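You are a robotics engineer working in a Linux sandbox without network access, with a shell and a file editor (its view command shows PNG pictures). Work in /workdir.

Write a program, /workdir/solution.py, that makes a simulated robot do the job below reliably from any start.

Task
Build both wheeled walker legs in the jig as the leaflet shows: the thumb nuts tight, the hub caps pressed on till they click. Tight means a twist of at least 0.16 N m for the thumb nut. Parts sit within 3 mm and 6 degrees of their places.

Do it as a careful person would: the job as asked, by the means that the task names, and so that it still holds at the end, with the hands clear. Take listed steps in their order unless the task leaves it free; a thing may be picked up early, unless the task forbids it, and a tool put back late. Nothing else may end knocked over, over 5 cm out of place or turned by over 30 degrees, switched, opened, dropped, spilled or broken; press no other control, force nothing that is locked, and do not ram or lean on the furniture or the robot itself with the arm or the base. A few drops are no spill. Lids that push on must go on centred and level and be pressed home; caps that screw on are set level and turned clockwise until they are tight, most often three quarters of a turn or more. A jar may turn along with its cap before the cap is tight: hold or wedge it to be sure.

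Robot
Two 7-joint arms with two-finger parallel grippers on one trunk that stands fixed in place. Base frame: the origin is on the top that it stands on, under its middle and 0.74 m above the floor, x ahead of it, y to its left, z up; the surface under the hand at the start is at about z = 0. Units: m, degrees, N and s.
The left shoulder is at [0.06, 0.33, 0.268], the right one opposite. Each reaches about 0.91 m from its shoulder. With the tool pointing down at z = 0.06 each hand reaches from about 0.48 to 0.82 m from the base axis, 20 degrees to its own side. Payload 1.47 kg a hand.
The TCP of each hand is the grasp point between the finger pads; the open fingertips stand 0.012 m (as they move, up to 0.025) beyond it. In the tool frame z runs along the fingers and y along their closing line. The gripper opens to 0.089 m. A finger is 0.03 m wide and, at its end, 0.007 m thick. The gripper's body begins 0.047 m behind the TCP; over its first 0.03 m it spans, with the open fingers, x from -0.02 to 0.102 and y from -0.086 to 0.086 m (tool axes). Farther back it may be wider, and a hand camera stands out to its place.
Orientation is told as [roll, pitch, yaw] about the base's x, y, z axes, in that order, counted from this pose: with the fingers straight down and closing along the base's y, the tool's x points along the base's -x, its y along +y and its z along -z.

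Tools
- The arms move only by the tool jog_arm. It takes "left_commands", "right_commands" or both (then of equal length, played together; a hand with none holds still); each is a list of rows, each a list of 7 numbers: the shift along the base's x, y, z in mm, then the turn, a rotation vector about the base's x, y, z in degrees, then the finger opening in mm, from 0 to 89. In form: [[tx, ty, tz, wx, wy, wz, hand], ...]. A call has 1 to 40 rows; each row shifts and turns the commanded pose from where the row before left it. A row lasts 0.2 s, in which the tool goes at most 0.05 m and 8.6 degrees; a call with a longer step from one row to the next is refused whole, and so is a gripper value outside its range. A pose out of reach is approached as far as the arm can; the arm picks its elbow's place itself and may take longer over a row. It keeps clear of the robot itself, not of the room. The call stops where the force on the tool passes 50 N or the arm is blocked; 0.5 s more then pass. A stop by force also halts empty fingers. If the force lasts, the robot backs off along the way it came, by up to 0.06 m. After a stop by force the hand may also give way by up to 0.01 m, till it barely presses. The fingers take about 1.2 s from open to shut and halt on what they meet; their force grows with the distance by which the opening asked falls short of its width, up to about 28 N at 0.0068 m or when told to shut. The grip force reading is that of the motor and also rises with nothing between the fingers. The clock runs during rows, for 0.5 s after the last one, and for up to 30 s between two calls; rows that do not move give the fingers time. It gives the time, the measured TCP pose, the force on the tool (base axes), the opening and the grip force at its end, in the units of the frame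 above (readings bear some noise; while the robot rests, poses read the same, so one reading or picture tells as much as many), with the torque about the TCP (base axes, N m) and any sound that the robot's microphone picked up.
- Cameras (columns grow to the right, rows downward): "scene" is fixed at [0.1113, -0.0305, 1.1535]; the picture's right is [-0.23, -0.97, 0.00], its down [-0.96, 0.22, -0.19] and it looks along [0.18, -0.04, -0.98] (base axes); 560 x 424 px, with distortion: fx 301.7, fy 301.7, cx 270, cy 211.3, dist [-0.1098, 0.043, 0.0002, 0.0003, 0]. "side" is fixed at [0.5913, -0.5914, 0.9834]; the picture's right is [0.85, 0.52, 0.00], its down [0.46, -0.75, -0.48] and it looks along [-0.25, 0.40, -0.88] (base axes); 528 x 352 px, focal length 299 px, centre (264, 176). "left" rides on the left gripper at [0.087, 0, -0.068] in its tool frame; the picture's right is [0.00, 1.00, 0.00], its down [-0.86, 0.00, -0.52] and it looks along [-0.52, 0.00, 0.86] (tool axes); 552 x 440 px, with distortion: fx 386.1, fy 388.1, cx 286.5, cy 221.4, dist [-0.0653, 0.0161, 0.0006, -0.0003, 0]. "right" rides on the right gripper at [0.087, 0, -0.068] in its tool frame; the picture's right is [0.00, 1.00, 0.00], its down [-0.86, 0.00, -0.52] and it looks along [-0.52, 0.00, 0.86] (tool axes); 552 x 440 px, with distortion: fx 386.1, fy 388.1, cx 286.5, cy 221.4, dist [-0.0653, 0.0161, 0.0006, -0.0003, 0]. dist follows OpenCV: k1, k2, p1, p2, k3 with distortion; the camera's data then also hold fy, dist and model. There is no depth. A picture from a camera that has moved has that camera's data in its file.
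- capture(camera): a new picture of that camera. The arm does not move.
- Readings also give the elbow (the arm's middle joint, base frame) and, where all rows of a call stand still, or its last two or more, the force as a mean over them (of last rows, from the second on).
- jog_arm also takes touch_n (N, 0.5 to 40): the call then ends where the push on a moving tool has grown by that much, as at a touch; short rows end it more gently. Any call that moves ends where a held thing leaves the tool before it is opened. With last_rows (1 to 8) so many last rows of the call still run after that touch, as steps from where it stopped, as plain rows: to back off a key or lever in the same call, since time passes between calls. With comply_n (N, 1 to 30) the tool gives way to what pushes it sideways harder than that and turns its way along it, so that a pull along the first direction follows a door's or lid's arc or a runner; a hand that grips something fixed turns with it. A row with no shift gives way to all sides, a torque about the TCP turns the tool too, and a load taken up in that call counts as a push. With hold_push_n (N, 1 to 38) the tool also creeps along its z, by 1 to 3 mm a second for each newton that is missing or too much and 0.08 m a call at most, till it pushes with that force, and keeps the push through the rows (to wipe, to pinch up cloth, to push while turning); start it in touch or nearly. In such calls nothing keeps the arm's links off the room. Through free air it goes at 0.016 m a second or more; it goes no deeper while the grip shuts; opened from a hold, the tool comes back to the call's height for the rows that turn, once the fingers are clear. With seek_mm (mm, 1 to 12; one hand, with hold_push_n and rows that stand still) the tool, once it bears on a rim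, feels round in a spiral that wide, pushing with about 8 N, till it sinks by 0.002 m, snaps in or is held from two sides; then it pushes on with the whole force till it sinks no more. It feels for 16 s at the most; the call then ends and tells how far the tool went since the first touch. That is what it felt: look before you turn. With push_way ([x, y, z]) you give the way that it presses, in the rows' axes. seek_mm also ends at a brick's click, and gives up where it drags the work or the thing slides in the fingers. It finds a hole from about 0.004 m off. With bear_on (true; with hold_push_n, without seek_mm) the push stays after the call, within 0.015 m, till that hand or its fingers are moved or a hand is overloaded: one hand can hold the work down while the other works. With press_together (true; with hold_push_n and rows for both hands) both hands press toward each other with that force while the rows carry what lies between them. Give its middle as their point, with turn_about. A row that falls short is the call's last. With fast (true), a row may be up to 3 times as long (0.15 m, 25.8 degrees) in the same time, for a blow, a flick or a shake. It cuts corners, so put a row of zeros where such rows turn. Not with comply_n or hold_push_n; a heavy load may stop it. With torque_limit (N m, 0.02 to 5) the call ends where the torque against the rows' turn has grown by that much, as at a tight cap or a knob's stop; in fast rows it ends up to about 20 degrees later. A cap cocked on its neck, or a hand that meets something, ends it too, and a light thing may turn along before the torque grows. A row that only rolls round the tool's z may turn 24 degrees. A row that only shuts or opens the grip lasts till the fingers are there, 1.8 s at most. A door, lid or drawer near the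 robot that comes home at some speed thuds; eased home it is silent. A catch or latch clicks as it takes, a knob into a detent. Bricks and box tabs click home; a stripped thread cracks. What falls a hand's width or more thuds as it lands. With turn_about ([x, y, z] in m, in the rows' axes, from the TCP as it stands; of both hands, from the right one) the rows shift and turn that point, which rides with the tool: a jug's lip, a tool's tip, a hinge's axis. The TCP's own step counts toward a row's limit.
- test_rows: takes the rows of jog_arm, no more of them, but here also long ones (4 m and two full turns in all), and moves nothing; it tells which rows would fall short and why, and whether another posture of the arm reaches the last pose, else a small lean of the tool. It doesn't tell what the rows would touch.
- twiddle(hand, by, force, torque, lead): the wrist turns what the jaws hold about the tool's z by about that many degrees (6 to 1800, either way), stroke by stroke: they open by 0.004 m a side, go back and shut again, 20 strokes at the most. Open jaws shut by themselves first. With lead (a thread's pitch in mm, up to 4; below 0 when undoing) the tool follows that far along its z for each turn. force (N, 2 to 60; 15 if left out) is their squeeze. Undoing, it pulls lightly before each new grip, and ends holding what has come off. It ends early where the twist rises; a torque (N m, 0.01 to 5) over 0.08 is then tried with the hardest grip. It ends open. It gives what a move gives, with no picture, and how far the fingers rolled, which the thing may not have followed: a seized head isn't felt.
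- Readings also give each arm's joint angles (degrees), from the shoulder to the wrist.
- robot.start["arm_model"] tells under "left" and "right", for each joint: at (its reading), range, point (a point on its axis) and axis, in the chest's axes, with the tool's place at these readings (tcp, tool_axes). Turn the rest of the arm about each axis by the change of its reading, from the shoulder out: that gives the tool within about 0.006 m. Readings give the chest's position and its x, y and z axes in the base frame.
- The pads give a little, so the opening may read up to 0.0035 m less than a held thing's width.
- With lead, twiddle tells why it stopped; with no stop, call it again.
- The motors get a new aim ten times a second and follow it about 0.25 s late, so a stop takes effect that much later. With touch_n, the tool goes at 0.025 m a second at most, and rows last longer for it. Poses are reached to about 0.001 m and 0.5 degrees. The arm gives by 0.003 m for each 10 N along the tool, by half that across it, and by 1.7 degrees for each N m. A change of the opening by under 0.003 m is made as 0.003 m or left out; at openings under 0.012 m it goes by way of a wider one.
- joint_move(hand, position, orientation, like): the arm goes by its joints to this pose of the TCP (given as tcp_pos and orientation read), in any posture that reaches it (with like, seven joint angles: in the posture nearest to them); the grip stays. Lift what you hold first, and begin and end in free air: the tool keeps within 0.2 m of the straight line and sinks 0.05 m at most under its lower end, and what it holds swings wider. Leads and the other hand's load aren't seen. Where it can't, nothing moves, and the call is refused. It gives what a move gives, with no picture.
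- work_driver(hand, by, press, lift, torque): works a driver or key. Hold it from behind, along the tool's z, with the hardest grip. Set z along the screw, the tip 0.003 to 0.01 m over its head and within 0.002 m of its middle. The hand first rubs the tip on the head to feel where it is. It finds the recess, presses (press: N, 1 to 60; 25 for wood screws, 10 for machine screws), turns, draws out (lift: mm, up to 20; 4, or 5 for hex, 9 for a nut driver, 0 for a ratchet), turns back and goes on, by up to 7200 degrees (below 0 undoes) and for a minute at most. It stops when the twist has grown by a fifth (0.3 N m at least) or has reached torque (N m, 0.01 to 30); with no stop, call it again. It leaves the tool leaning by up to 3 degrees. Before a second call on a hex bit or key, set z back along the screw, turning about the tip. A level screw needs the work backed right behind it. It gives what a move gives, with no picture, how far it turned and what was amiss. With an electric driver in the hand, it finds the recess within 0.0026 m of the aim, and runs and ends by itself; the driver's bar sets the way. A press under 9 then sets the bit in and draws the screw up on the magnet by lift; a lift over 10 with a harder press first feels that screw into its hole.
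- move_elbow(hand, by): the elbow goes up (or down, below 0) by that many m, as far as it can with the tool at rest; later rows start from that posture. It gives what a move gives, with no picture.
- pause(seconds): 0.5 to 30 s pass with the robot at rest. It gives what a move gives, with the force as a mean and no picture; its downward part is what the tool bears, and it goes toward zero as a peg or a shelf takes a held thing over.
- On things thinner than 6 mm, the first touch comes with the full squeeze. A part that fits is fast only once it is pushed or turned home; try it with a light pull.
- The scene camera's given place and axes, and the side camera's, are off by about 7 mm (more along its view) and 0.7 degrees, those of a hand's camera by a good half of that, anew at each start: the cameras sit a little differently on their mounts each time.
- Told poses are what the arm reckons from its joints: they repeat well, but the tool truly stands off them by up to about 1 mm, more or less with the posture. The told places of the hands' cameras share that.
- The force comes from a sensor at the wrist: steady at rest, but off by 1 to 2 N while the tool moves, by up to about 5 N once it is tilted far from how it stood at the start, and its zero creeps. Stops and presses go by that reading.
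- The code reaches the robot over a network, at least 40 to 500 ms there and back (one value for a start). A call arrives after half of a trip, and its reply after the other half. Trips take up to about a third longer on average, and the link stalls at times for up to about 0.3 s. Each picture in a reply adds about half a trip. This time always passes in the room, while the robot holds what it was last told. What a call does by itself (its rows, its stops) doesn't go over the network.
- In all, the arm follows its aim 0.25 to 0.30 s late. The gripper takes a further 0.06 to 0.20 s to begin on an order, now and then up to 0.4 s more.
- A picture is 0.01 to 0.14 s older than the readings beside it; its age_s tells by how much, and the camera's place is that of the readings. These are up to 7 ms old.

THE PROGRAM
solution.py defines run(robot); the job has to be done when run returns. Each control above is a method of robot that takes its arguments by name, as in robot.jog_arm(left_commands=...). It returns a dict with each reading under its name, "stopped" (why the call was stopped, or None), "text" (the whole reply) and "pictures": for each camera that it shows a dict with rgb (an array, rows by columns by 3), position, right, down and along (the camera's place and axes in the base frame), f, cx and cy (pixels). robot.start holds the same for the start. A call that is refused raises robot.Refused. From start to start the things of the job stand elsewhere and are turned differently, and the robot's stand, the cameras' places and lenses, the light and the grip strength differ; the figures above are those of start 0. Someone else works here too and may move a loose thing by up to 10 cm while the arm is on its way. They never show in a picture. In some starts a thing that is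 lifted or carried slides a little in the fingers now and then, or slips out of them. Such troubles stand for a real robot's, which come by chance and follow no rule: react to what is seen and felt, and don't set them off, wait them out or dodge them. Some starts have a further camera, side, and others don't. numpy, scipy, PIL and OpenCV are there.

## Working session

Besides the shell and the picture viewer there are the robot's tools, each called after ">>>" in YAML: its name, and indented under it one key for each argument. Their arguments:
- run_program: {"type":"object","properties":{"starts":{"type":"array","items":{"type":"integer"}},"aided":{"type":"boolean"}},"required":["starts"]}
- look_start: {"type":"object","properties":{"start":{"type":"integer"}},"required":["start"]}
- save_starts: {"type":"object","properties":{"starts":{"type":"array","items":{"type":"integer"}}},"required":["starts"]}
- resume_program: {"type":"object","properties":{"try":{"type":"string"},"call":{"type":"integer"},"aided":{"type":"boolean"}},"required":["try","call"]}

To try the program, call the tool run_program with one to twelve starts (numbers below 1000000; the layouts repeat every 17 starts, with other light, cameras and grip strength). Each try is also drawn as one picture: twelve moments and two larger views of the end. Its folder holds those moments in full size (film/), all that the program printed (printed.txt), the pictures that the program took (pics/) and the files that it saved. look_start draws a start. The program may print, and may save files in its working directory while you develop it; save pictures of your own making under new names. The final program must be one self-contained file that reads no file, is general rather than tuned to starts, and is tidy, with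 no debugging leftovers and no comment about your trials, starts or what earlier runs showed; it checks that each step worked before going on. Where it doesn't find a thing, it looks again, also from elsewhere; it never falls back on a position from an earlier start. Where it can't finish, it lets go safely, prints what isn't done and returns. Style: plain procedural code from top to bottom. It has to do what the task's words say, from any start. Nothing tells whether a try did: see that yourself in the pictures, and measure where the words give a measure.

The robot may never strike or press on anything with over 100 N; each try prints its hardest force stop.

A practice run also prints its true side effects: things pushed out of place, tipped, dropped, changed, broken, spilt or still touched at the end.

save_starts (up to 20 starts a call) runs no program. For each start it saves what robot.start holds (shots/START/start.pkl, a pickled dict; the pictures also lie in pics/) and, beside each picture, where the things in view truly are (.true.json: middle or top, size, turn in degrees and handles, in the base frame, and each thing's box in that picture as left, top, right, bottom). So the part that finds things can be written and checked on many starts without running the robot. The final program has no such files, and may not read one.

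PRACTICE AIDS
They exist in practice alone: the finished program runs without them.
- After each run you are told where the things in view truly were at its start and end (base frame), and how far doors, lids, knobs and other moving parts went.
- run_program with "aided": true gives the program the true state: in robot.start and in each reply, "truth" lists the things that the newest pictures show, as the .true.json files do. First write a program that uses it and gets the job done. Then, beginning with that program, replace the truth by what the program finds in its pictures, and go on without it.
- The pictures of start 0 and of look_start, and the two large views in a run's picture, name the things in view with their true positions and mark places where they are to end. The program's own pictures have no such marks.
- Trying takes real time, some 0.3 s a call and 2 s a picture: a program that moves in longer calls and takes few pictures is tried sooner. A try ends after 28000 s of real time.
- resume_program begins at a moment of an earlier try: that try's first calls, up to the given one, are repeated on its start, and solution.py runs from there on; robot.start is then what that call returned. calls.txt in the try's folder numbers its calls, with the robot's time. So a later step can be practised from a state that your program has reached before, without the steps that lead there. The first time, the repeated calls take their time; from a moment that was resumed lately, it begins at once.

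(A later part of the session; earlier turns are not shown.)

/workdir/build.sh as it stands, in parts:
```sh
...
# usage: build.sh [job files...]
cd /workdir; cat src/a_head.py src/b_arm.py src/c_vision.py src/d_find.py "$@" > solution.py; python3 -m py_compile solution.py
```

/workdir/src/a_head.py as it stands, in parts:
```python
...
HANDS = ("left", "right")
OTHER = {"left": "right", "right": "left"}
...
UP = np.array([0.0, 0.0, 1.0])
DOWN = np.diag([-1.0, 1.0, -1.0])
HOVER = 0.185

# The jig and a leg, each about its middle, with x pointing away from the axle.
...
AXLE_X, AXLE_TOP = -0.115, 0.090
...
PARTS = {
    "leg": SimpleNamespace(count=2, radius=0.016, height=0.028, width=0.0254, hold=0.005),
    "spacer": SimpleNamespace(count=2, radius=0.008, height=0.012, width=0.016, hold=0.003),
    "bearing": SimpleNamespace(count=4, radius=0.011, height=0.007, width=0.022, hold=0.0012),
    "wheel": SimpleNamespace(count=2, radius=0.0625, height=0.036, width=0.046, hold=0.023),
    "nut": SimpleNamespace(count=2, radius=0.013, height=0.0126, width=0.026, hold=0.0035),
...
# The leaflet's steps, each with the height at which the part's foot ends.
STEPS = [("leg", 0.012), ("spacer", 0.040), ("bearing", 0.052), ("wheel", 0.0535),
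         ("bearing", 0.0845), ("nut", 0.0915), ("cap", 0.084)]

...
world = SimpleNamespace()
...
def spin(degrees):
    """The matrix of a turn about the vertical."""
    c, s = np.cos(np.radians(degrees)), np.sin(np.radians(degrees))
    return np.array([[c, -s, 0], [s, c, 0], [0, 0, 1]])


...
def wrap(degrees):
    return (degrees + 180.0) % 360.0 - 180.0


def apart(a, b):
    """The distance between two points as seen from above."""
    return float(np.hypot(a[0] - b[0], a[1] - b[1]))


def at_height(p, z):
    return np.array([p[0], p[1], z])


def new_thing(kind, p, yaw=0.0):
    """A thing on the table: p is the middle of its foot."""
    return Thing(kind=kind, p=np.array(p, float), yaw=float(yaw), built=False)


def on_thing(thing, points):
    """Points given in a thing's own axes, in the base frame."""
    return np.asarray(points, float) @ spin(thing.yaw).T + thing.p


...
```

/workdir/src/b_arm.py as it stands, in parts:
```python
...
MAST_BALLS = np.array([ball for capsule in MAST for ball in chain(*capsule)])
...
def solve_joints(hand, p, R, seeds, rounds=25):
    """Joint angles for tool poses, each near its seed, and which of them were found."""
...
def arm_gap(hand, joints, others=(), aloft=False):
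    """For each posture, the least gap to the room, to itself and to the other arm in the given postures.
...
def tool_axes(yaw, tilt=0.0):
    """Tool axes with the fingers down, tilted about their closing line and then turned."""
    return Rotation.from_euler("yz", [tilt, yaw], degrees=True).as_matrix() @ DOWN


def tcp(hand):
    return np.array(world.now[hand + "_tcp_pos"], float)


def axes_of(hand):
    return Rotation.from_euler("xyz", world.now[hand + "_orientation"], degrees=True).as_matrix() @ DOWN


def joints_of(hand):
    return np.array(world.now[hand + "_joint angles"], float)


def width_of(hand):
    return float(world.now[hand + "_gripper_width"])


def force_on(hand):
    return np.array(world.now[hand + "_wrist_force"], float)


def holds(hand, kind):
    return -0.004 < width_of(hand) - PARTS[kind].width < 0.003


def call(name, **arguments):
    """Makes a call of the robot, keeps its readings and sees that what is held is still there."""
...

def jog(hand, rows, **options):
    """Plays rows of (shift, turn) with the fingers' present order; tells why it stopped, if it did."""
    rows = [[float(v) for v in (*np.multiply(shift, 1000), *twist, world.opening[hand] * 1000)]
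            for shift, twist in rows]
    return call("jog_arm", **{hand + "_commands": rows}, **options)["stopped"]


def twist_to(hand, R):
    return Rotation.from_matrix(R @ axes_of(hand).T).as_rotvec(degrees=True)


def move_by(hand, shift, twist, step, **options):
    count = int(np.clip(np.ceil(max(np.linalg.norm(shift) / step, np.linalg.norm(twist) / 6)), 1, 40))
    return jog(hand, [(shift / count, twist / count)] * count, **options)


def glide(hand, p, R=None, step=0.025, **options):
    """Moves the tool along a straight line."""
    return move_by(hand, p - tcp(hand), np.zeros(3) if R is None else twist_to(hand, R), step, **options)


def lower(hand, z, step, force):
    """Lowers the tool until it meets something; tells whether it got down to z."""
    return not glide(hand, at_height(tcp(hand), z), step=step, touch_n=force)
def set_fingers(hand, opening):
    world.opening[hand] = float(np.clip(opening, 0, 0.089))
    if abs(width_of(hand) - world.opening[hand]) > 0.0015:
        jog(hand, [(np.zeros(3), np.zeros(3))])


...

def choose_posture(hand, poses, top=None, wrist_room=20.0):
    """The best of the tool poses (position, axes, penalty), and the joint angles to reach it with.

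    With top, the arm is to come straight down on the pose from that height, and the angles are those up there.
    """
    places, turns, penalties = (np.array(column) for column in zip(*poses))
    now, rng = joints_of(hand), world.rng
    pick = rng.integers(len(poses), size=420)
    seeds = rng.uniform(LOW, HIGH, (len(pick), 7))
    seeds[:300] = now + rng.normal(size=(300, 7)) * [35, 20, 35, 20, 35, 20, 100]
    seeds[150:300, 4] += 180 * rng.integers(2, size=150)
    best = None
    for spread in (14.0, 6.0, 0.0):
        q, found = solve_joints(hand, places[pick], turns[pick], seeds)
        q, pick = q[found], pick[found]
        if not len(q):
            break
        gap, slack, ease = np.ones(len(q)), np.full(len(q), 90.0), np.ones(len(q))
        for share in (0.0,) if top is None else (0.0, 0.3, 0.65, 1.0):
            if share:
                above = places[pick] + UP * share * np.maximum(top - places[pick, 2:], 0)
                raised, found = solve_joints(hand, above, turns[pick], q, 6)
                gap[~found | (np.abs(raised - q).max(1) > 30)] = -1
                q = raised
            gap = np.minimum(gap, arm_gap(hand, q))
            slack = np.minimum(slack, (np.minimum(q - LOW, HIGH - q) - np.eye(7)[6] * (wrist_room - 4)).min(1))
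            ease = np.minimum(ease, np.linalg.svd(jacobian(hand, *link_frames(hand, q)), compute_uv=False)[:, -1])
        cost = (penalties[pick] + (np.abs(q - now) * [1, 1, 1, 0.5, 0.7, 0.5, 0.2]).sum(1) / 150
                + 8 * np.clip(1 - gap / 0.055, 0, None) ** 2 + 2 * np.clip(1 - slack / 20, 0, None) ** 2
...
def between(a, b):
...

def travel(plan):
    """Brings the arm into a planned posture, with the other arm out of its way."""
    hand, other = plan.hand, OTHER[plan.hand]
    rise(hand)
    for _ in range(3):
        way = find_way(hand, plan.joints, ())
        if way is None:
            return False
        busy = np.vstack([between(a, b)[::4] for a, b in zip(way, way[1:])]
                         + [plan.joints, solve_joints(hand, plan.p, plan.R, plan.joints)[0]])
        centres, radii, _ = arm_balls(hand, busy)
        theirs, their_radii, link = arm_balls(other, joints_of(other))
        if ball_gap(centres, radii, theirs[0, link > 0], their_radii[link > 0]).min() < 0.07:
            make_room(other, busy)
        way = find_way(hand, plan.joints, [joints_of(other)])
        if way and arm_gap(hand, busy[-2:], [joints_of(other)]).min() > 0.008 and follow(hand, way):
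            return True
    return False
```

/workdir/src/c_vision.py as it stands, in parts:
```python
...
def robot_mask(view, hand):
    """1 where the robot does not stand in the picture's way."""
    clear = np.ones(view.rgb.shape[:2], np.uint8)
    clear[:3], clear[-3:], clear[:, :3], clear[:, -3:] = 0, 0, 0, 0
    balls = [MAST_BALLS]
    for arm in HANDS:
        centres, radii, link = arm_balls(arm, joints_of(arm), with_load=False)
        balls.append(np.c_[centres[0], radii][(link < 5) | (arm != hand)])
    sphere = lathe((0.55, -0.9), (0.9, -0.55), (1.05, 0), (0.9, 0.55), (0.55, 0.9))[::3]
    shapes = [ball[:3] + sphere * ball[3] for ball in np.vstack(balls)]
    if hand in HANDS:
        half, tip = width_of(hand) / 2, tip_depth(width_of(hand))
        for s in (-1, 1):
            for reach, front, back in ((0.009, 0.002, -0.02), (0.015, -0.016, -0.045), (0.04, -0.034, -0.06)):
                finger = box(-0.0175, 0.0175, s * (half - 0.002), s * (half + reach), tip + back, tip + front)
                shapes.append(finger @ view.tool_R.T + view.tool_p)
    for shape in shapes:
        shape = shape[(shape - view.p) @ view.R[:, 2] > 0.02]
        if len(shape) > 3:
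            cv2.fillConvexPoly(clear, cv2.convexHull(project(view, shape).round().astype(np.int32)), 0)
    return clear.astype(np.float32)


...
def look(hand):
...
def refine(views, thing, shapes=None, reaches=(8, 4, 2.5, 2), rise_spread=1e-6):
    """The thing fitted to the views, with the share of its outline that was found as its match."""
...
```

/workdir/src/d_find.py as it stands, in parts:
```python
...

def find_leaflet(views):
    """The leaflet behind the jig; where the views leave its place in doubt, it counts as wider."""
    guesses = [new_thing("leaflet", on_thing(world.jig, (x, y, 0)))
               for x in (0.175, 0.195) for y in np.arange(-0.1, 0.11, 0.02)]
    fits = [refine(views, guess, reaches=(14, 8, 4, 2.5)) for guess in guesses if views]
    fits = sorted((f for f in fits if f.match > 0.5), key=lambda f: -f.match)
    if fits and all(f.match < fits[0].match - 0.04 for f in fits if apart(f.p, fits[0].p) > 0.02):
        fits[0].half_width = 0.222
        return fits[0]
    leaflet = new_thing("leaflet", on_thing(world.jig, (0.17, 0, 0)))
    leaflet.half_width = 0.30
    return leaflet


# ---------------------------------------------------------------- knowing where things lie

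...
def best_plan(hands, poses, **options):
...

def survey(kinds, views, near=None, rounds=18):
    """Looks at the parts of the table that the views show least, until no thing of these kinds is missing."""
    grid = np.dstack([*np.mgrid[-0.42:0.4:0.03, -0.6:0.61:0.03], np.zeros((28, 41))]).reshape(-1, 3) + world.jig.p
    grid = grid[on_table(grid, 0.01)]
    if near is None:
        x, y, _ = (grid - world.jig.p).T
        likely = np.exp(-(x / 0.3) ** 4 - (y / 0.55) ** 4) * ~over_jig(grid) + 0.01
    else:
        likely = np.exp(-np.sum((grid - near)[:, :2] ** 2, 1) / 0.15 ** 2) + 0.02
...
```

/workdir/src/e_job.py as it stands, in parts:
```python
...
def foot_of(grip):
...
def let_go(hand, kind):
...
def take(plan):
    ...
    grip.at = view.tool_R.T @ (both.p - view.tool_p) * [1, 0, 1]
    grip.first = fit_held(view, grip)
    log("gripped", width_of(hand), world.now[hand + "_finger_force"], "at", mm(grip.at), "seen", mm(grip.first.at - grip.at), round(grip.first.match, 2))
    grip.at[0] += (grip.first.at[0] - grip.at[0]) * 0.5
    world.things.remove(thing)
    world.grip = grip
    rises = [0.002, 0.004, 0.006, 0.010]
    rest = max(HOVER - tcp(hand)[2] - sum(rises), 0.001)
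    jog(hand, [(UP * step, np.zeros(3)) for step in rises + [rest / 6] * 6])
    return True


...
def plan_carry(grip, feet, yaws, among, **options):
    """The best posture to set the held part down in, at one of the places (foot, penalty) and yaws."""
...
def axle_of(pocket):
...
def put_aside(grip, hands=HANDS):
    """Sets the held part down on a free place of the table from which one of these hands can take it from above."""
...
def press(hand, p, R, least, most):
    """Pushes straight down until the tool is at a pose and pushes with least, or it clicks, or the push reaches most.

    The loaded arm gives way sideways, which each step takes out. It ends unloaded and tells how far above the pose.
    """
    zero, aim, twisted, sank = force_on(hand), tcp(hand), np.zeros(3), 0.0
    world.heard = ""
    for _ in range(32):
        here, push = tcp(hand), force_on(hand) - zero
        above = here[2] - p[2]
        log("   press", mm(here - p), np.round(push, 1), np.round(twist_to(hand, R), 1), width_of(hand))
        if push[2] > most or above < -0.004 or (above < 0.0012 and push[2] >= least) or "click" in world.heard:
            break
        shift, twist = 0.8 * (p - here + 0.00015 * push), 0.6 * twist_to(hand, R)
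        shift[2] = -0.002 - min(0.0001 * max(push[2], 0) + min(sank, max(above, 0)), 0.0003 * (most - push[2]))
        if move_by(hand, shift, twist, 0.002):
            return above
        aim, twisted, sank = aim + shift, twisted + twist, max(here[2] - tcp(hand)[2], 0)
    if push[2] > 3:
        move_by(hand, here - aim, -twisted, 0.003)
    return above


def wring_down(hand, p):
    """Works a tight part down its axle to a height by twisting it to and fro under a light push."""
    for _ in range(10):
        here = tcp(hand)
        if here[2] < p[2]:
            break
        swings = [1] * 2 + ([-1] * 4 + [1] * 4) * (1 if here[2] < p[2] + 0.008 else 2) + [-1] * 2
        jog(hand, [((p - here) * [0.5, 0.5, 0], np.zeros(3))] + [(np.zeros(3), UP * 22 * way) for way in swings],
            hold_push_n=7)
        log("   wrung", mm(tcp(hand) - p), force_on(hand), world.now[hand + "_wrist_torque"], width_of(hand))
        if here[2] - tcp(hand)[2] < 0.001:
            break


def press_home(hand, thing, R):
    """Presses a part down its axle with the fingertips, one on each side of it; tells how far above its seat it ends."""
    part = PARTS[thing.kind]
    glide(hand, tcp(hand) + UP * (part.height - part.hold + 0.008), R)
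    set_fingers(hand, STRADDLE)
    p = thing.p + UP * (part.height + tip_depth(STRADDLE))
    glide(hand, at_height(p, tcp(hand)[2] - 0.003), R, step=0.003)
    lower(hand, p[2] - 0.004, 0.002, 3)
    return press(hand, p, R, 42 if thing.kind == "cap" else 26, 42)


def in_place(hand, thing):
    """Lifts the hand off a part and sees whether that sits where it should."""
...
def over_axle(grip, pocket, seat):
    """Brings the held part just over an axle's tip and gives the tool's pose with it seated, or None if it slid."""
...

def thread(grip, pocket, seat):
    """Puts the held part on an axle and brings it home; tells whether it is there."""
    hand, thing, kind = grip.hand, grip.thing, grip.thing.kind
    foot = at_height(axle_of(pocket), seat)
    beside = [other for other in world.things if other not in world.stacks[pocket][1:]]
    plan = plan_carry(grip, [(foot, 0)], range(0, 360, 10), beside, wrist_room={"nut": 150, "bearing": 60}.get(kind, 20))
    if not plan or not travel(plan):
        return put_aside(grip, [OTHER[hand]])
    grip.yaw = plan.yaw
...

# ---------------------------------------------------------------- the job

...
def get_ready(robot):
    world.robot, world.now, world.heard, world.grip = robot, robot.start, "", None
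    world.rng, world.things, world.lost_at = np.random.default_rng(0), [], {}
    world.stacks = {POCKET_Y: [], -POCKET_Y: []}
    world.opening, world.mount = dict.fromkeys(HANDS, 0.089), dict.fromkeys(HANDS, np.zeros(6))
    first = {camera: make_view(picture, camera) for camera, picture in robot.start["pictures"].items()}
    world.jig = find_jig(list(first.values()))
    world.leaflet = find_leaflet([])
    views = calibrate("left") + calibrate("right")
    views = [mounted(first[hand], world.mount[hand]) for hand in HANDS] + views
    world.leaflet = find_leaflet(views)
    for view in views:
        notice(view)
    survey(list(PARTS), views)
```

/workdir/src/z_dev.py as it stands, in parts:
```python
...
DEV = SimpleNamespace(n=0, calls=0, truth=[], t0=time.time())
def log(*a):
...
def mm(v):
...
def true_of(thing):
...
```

View /workdir/pics/m0.png

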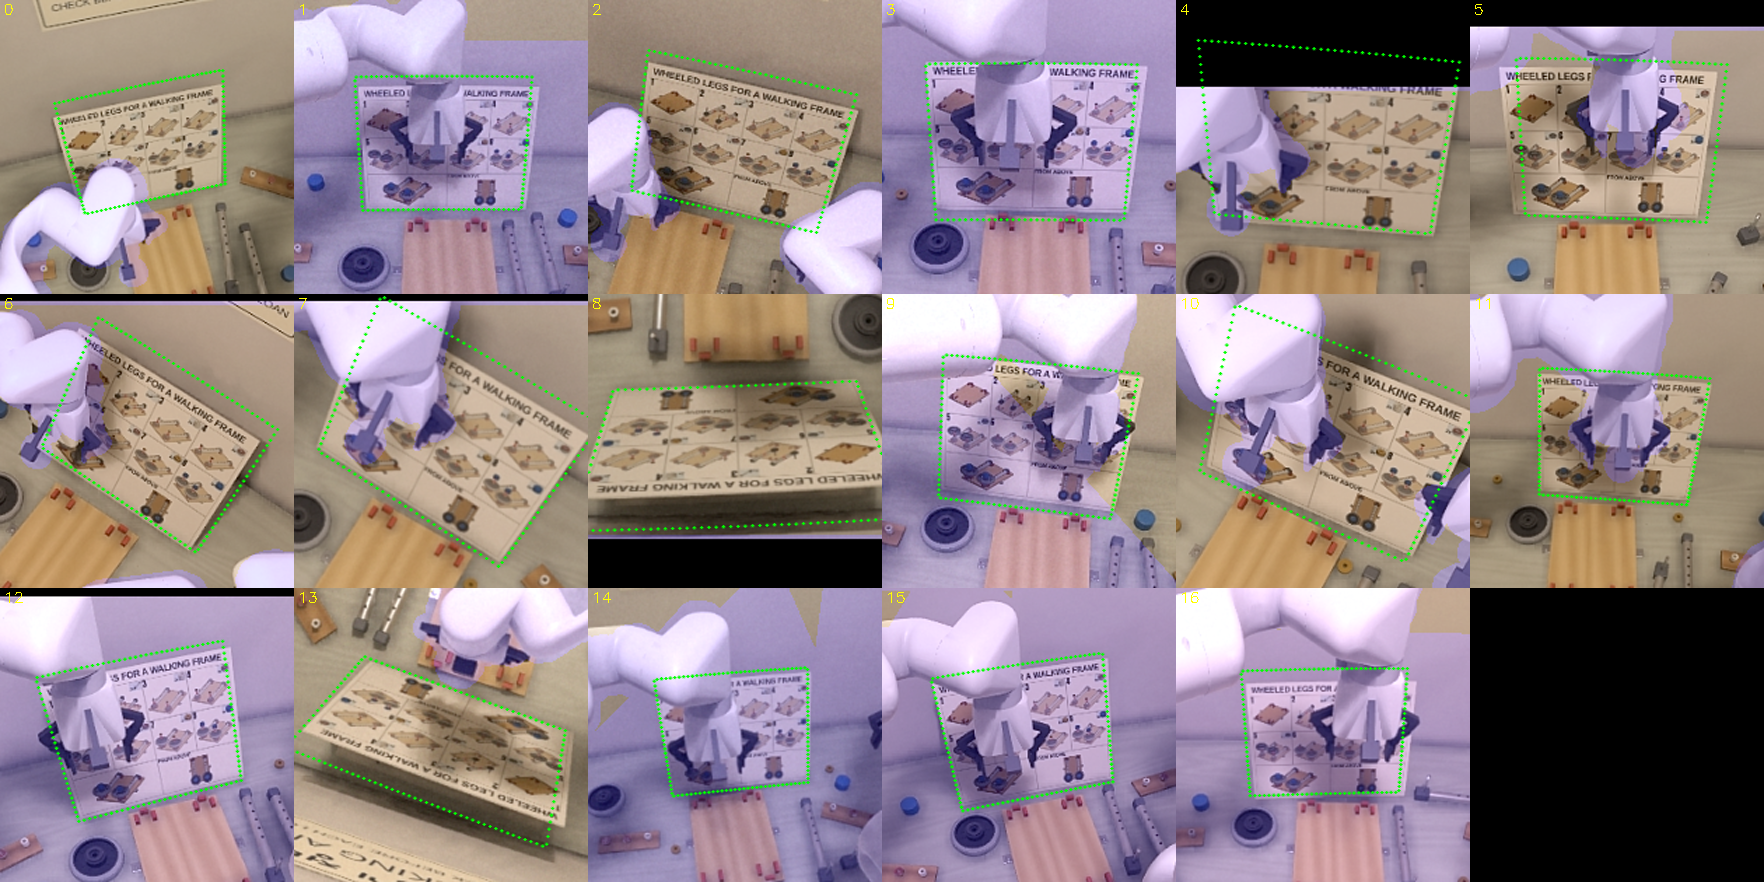

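```bash
cd /workdir; python3 - <<'E'
p='src/a_head.py'; s=open(p).read()
s=s.replace('''("wheel", 0.0535),
         ("bearing", 0.0845), ("nut", 0.0915), ("cap", 0.084)]''','''("wheel", 0.053),
         ("bearing", 0.083), ("nut", 0.090), ("cap", 0.083)]''')
s=s.replace('''HOVER = 0.185
''','''STILL = np.zeros(3)
HOVER = 0.185
''')
open(p,'w').write(s)

p='src/b_arm.py'; s=open(p).read()
a=s.index('def jog('); b=s.index('def twist_to')
s=s[:a]+'''def jog(hand, rows, **options):
    """Plays rows of (shift, turn) or (shift, turn, opening); tells why it stopped, if it did."""
    commands = []
    for shift, twist, *opening in rows:
        if opening:
            world.opening[hand] = opening[0]
        commands.append([float(v) for v in (*shift * 1000, *twist, world.opening[hand] * 1000)])
    return call("jog_arm", **{hand + "_commands": commands}, **options)["stopped"]


def rolls(degrees):
    """Rows that turn the tool clockwise about the vertical."""
    count = int(np.ceil(abs(degrees) / 23))
    return [(STILL, -UP * degrees / count) for _ in range(count)]


'''+s[b:]
s=s.replace("jog(hand, [(np.zeros(3), np.zeros(3))])","jog(hand, [(STILL, STILL)])").replace("np.zeros(3) if R is None","STILL if R is None")
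s=s.replace('''def travel(plan):
    """Brings the arm into a planned posture, with the other arm out of its way."""''','''def travel(plan, rolling=0):
    """Brings the arm into a planned posture, with the other arm out of its way and of a roll by so many degrees."""''')
s=s.replace('''        busy = np.vstack([between(a, b)[::4] for a, b in zip(way, way[1:])]
                         + [plan.joints, solve_joints(hand, plan.p, plan.R, plan.joints)[0]])
''','''        below = solve_joints(hand, plan.p, plan.R, plan.joints)[0]
        busy = np.vstack([between(a, b)[::4] for a, b in zip(way, way[1:])]
                         + [below + np.eye(7)[6] * angle for angle in range(-rolling, rolling, 30)] + [plan.joints, below])
''')
open(p,'w').write(s)

p='src/c_vision.py'; s=open(p).read()
s=s.replace("    balls = [MAST_BALLS]\n","    balls = [MAST_BALLS[(np.linalg.norm(MAST_BALLS[:, :3] - view.p, axis=1) > 0.2) | (hand in HANDS)]]\n")
open(p,'w').write(s)

p='src/d_find.py'; s=open(p).read()
a=s.index('def find_leaflet'); b=s.index('# ---------------------------------------------------------------- knowing where')
s=s[:a].rstrip()+'\n\n\n'+s[b:]
s=s.replace('''def survey(kinds''','''def find_leaflet():
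    """Looks at the leaflet behind the jig, which until then counts as wide enough to cover any place of it."""
    middle = on_thing(world.leaflet, (0.1, 0, 0.13))
    for _ in range(2):
        poses = []
        for p in on_thing(world.jig, world.rng.uniform([-0.15, -0.15, 0.26], [0.0, 0.15, 0.42], (60, 3))):
            x, y, z = middle - p
            tilt = 24 - np.degrees(np.arctan2(np.hypot(x, y), -z))
            poses.append((p, tool_axes(np.degrees(np.arctan2(y, x)), tilt), 10 * abs(y) + 30 * max(0.4 - np.hypot(x, z), 0)))
        plan = best_plan(HANDS, poses)
        if plan and travel(plan):
            view = look(plan.hand)
            guesses = [new_thing("leaflet", on_thing(world.jig, (x, y, 0)))
                       for x in (0.175, 0.195) for y in np.arange(-0.1, 0.11, 0.02)]
            fits = [refine([view], guess, reaches=(14, 8, 4, 2.5)) for guess in guesses]
            leaflet = max(fits, key=lambda leaflet: leaflet.match * leaflet.seen)
            log("leaflet", sorted({(round(f.p[1], 2), round(f.match, 2), round(f.seen, 2)) for f in fits}, key=lambda r: -r[1] * r[2])[:5], [t["centre"] for t in DEV.truth if "leaflet" in t["name"]])
            rivals = [other for other in fits if apart(other.p, leaflet.p) > 0.02]
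            if leaflet.match * leaflet.seen > max([0.4] + [other.match * other.seen + 0.04 for other in rivals]):
                world.leaflet, leaflet.half_width = leaflet, 0.222
                return


def survey(kinds''')
open(p,'w').write(s)

p='src/e_job.py'; s=open(p).read()
s=s.replace("np.zeros(3))","STILL)").replace("zero, aim, twisted, sank = force_on(hand), tcp(hand), np.zeros(3), 0.0","zero, aim, twisted, sank = force_on(hand), tcp(hand), STILL, 0.0")
a=s.index('def wring_down'); b=s.index('def press_home')
s=s[:a]+'''def wring_down(hand, p):
    """Works a tight part down its axle to a height by twisting it to and fro under a light push."""
    for _ in range(12):
        here = tcp(hand)
        if here[2] < p[2]:
            break
        swings = (rolls(-90) + rolls(90)) * (1 if here[2] < p[2] + 0.010 else 2)
        jog(hand, [((p - here) * [0.5, 0.5, 0], STILL)] + rolls(45) + swings + rolls(-45), hold_push_n=9)
        log("   wrung", mm(tcp(hand) - p), force_on(hand), world.now[hand + "_wrist_torque"], width_of(hand))
        if here[2] - tcp(hand)[2] < 0.001:
            break


'''+s[b:]
s=s.replace("(above < 0.0012 and push[2] >= least)","(above < 0.0008 and push[2] >= least)")
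s=s.replace('''42 if thing.kind == "cap" else 26, 42)''','''42 if thing.kind == "cap" else 12, 42)''')
a=s.index('def thread('); b=s.index('# ---------------------------------------------------------------- the job')
s=s[:a]+'''def roll_room(hand):
    """How far the tool can roll anticlockwise and clockwise where it stands."""
    room = []
    for way in (1, -1):
        q, angle = joints_of(hand), 0
        while angle < 320:
            q, found = solve_joints(hand, tcp(hand), spin(way * (angle + 10)) @ axes_of(hand), q, 6)
            if not found[0] or abs(q[0, 6]) > 160 or arm_gap(hand, q, [joints_of(OTHER[hand])])[0] < 0.008:
                break
            angle += 10
        room.append(angle)
    return room


def screw_down(hand, p):
    """Turns the nut in the fingers down its thread stroke by stroke, gripping anew at p; gives the twist it took."""
    world.grip, R, shut = None, axes_of(hand), world.opening[hand]
    back, ahead = roll_room(hand)
    back = min(back, 320 - ahead)
    angle, zero, twist, snug = 0.0, world.now[hand + "_wrist_torque"][2], 0.0, 0
    log("roll room", back, ahead, joints_of(hand))
    for _ in range(70):
        if angle > ahead - 8 or snug == 1:
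            stroke = min(angle + back, 110 if snug else 360)
            jog(hand, [(STILL, STILL, PARTS["nut"].width + 0.009)]
                + [((p - tcp(hand)) / 3, twist_to(hand, spin(-angle) @ R) / 3)] * 3 + rolls(-stroke) + [(STILL, STILL, shut)])
            angle -= stroke
        if not holds(hand, "nut"):
            break
        if snug:
            jog(hand, [(STILL, -UP * 3)] * 2)
            angle, snug = angle + 6, snug + 1
        else:
            stopped = jog(hand, [(-UP * 0.0015, STILL)] + rolls(ahead - angle), torque_limit=0.1)
            angle = (wrap(twist_to(hand, R)[2] - angle + 20) % 360) + angle - 20 if stopped else ahead
            snug = int(bool(stopped))
        twist = world.now[hand + "_wrist_torque"][2] - zero
        log("   stroke", round(angle), snug, f"twist {twist:.2f}", mm(tcp(hand) - p), force_on(hand), world.now[hand + "_wrist_torque"], width_of(hand), joints_of(hand))
        if snug < 2 or snug % 4 == 0: look(hand); log("   ", true_of(new_thing("nut", p)))
        if snug > 1 and twist > 0.22 or snug > 14:
            break
        if snug > 4 and twist < 0.04:
            snug = 0
    return twist


def thread(grip, pocket, seat):
    """Puts the held part on an axle and brings it home; tells whether it is there."""
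    hand, thing, kind, stack = grip.hand, grip.thing, grip.thing.kind, world.stacks[pocket]
    foot, rolling = at_height(axle_of(pocket), seat), {"nut": 180, "bearing": 60}.get(kind, 0)
    beside = [other for other in world.things if other not in stack[1:]]
    plan = plan_carry(grip, [(foot, 0)], range(0, 360, 10), beside, wrist_room=20 + min(rolling, 90), rolling=rolling)
    if not plan or not travel(plan, rolling):
        return put_aside(grip, [OTHER[hand]])
    grip.yaw = plan.yaw
    tip = axle_of(pocket)[2] + AXLE_TOP
    for _ in range(4):
        seated = over_axle(grip, pocket, seat)
        if seated is None:
            return put_aside(grip)
        p, R = seated
        lower(hand, p[2] + tip - 0.010 - seat, 0.001, 3)
        log("entered", mm(foot_of(grip) - at_height(p + R @ grip.at, 0)), force_on(hand))
        if foot_of(grip)[2] < tip - {"spacer": 0.004, "bearing": 0.0007, "wheel": 0.008, "nut": 0.0007, "cap": 0.008}[kind]:
            break
        glide(hand, at_height(tcp(hand), tcp(hand)[2] + 0.022))
    else:
        return put_aside(grip)
    thing.p = at_height(p + R @ grip.at, seat)
    if kind == "nut":
        twist = screw_down(hand, at_height(thing.p, p[2] + 0.001))
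        let_go(hand, kind)
        return in_place(hand, thing) and twist > 0.17
    if kind == "bearing":
        under = stack[-1].p[2] + PARTS[stack[-1].kind].height - PARTS[kind].hold
        wring_down(hand, p + UP * (max(under - seat, 0) + 0.002))
    else:
        if tcp(hand)[2] > p[2] + 0.012:
            glide(hand, p + UP * 0.008, R, step=0.004, touch_n=5)
        lower(hand, p[2] - 0.002, 0.001, 4)
    above = tcp(hand)[2] - p[2]
    log("let go", mm(tcp(hand) - p), force_on(hand))
    let_go(hand, kind)
    if kind in ("bearing", "cap") or above > 0.0012:
        above = press_home(hand, thing, R)
        log("pressed", mm(above), "click" in world.heard)
    return in_place(hand, thing) and abs(above) < (0.0045 if kind == "cap" else 0.003)


'''+s[b:]
s=s.replace('''    world.leaflet = find_leaflet([])
''','''    world.leaflet = new_thing("leaflet", on_thing(world.jig, (0.17, 0, 0)))
    world.leaflet.half_width = 0.30
''').replace("    world.leaflet = find_leaflet(views)\n","    find_leaflet()\n")
open(p,'w').write(s)

p='src/b_arm.py'; s=open(p).read()
s=s.replace('''def choose_posture(hand, poses, top=None, wrist_room=20.0):''','''def choose_posture(hand, poses, top=None, wrist_room=20.0, rolling=0):''')
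s=s.replace('''    With top, the arm is to come straight down on the pose from that height, and the angles are those up there.
''','''    With top, the arm is to come straight down on the pose from that height, and the angles are those up there.
    With rolling, it should be free to roll the tool by that many degrees either way.
''')
s=s.replace('''        gap, slack, ease = np.ones(len(q)), np.full(len(q), 90.0), np.ones(len(q))
''','''        gap, slack, ease = np.ones(len(q)), np.full(len(q), 90.0), np.ones(len(q))
        for angle in (-45, 45) if rolling else ():
            gap = np.minimum(gap, arm_gap(hand, q + np.eye(7)[6] * angle))
''')
s=s.replace("rolling=0):\n    \"\"\"The best","rolling=False):\n    \"\"\"The best").replace("it should be free to roll the tool by that many degrees either way.","the tool has to be free to roll by 45 degrees either way there.")
open(p,'w').write(s)
E
grep -n "wrap(twist_to" src/e_job.py
```

```text
374:            angle = (wrap(twist_to(hand, R)[2] - angle + 20) % 360) + angle - 20 if stopped else ahead
```

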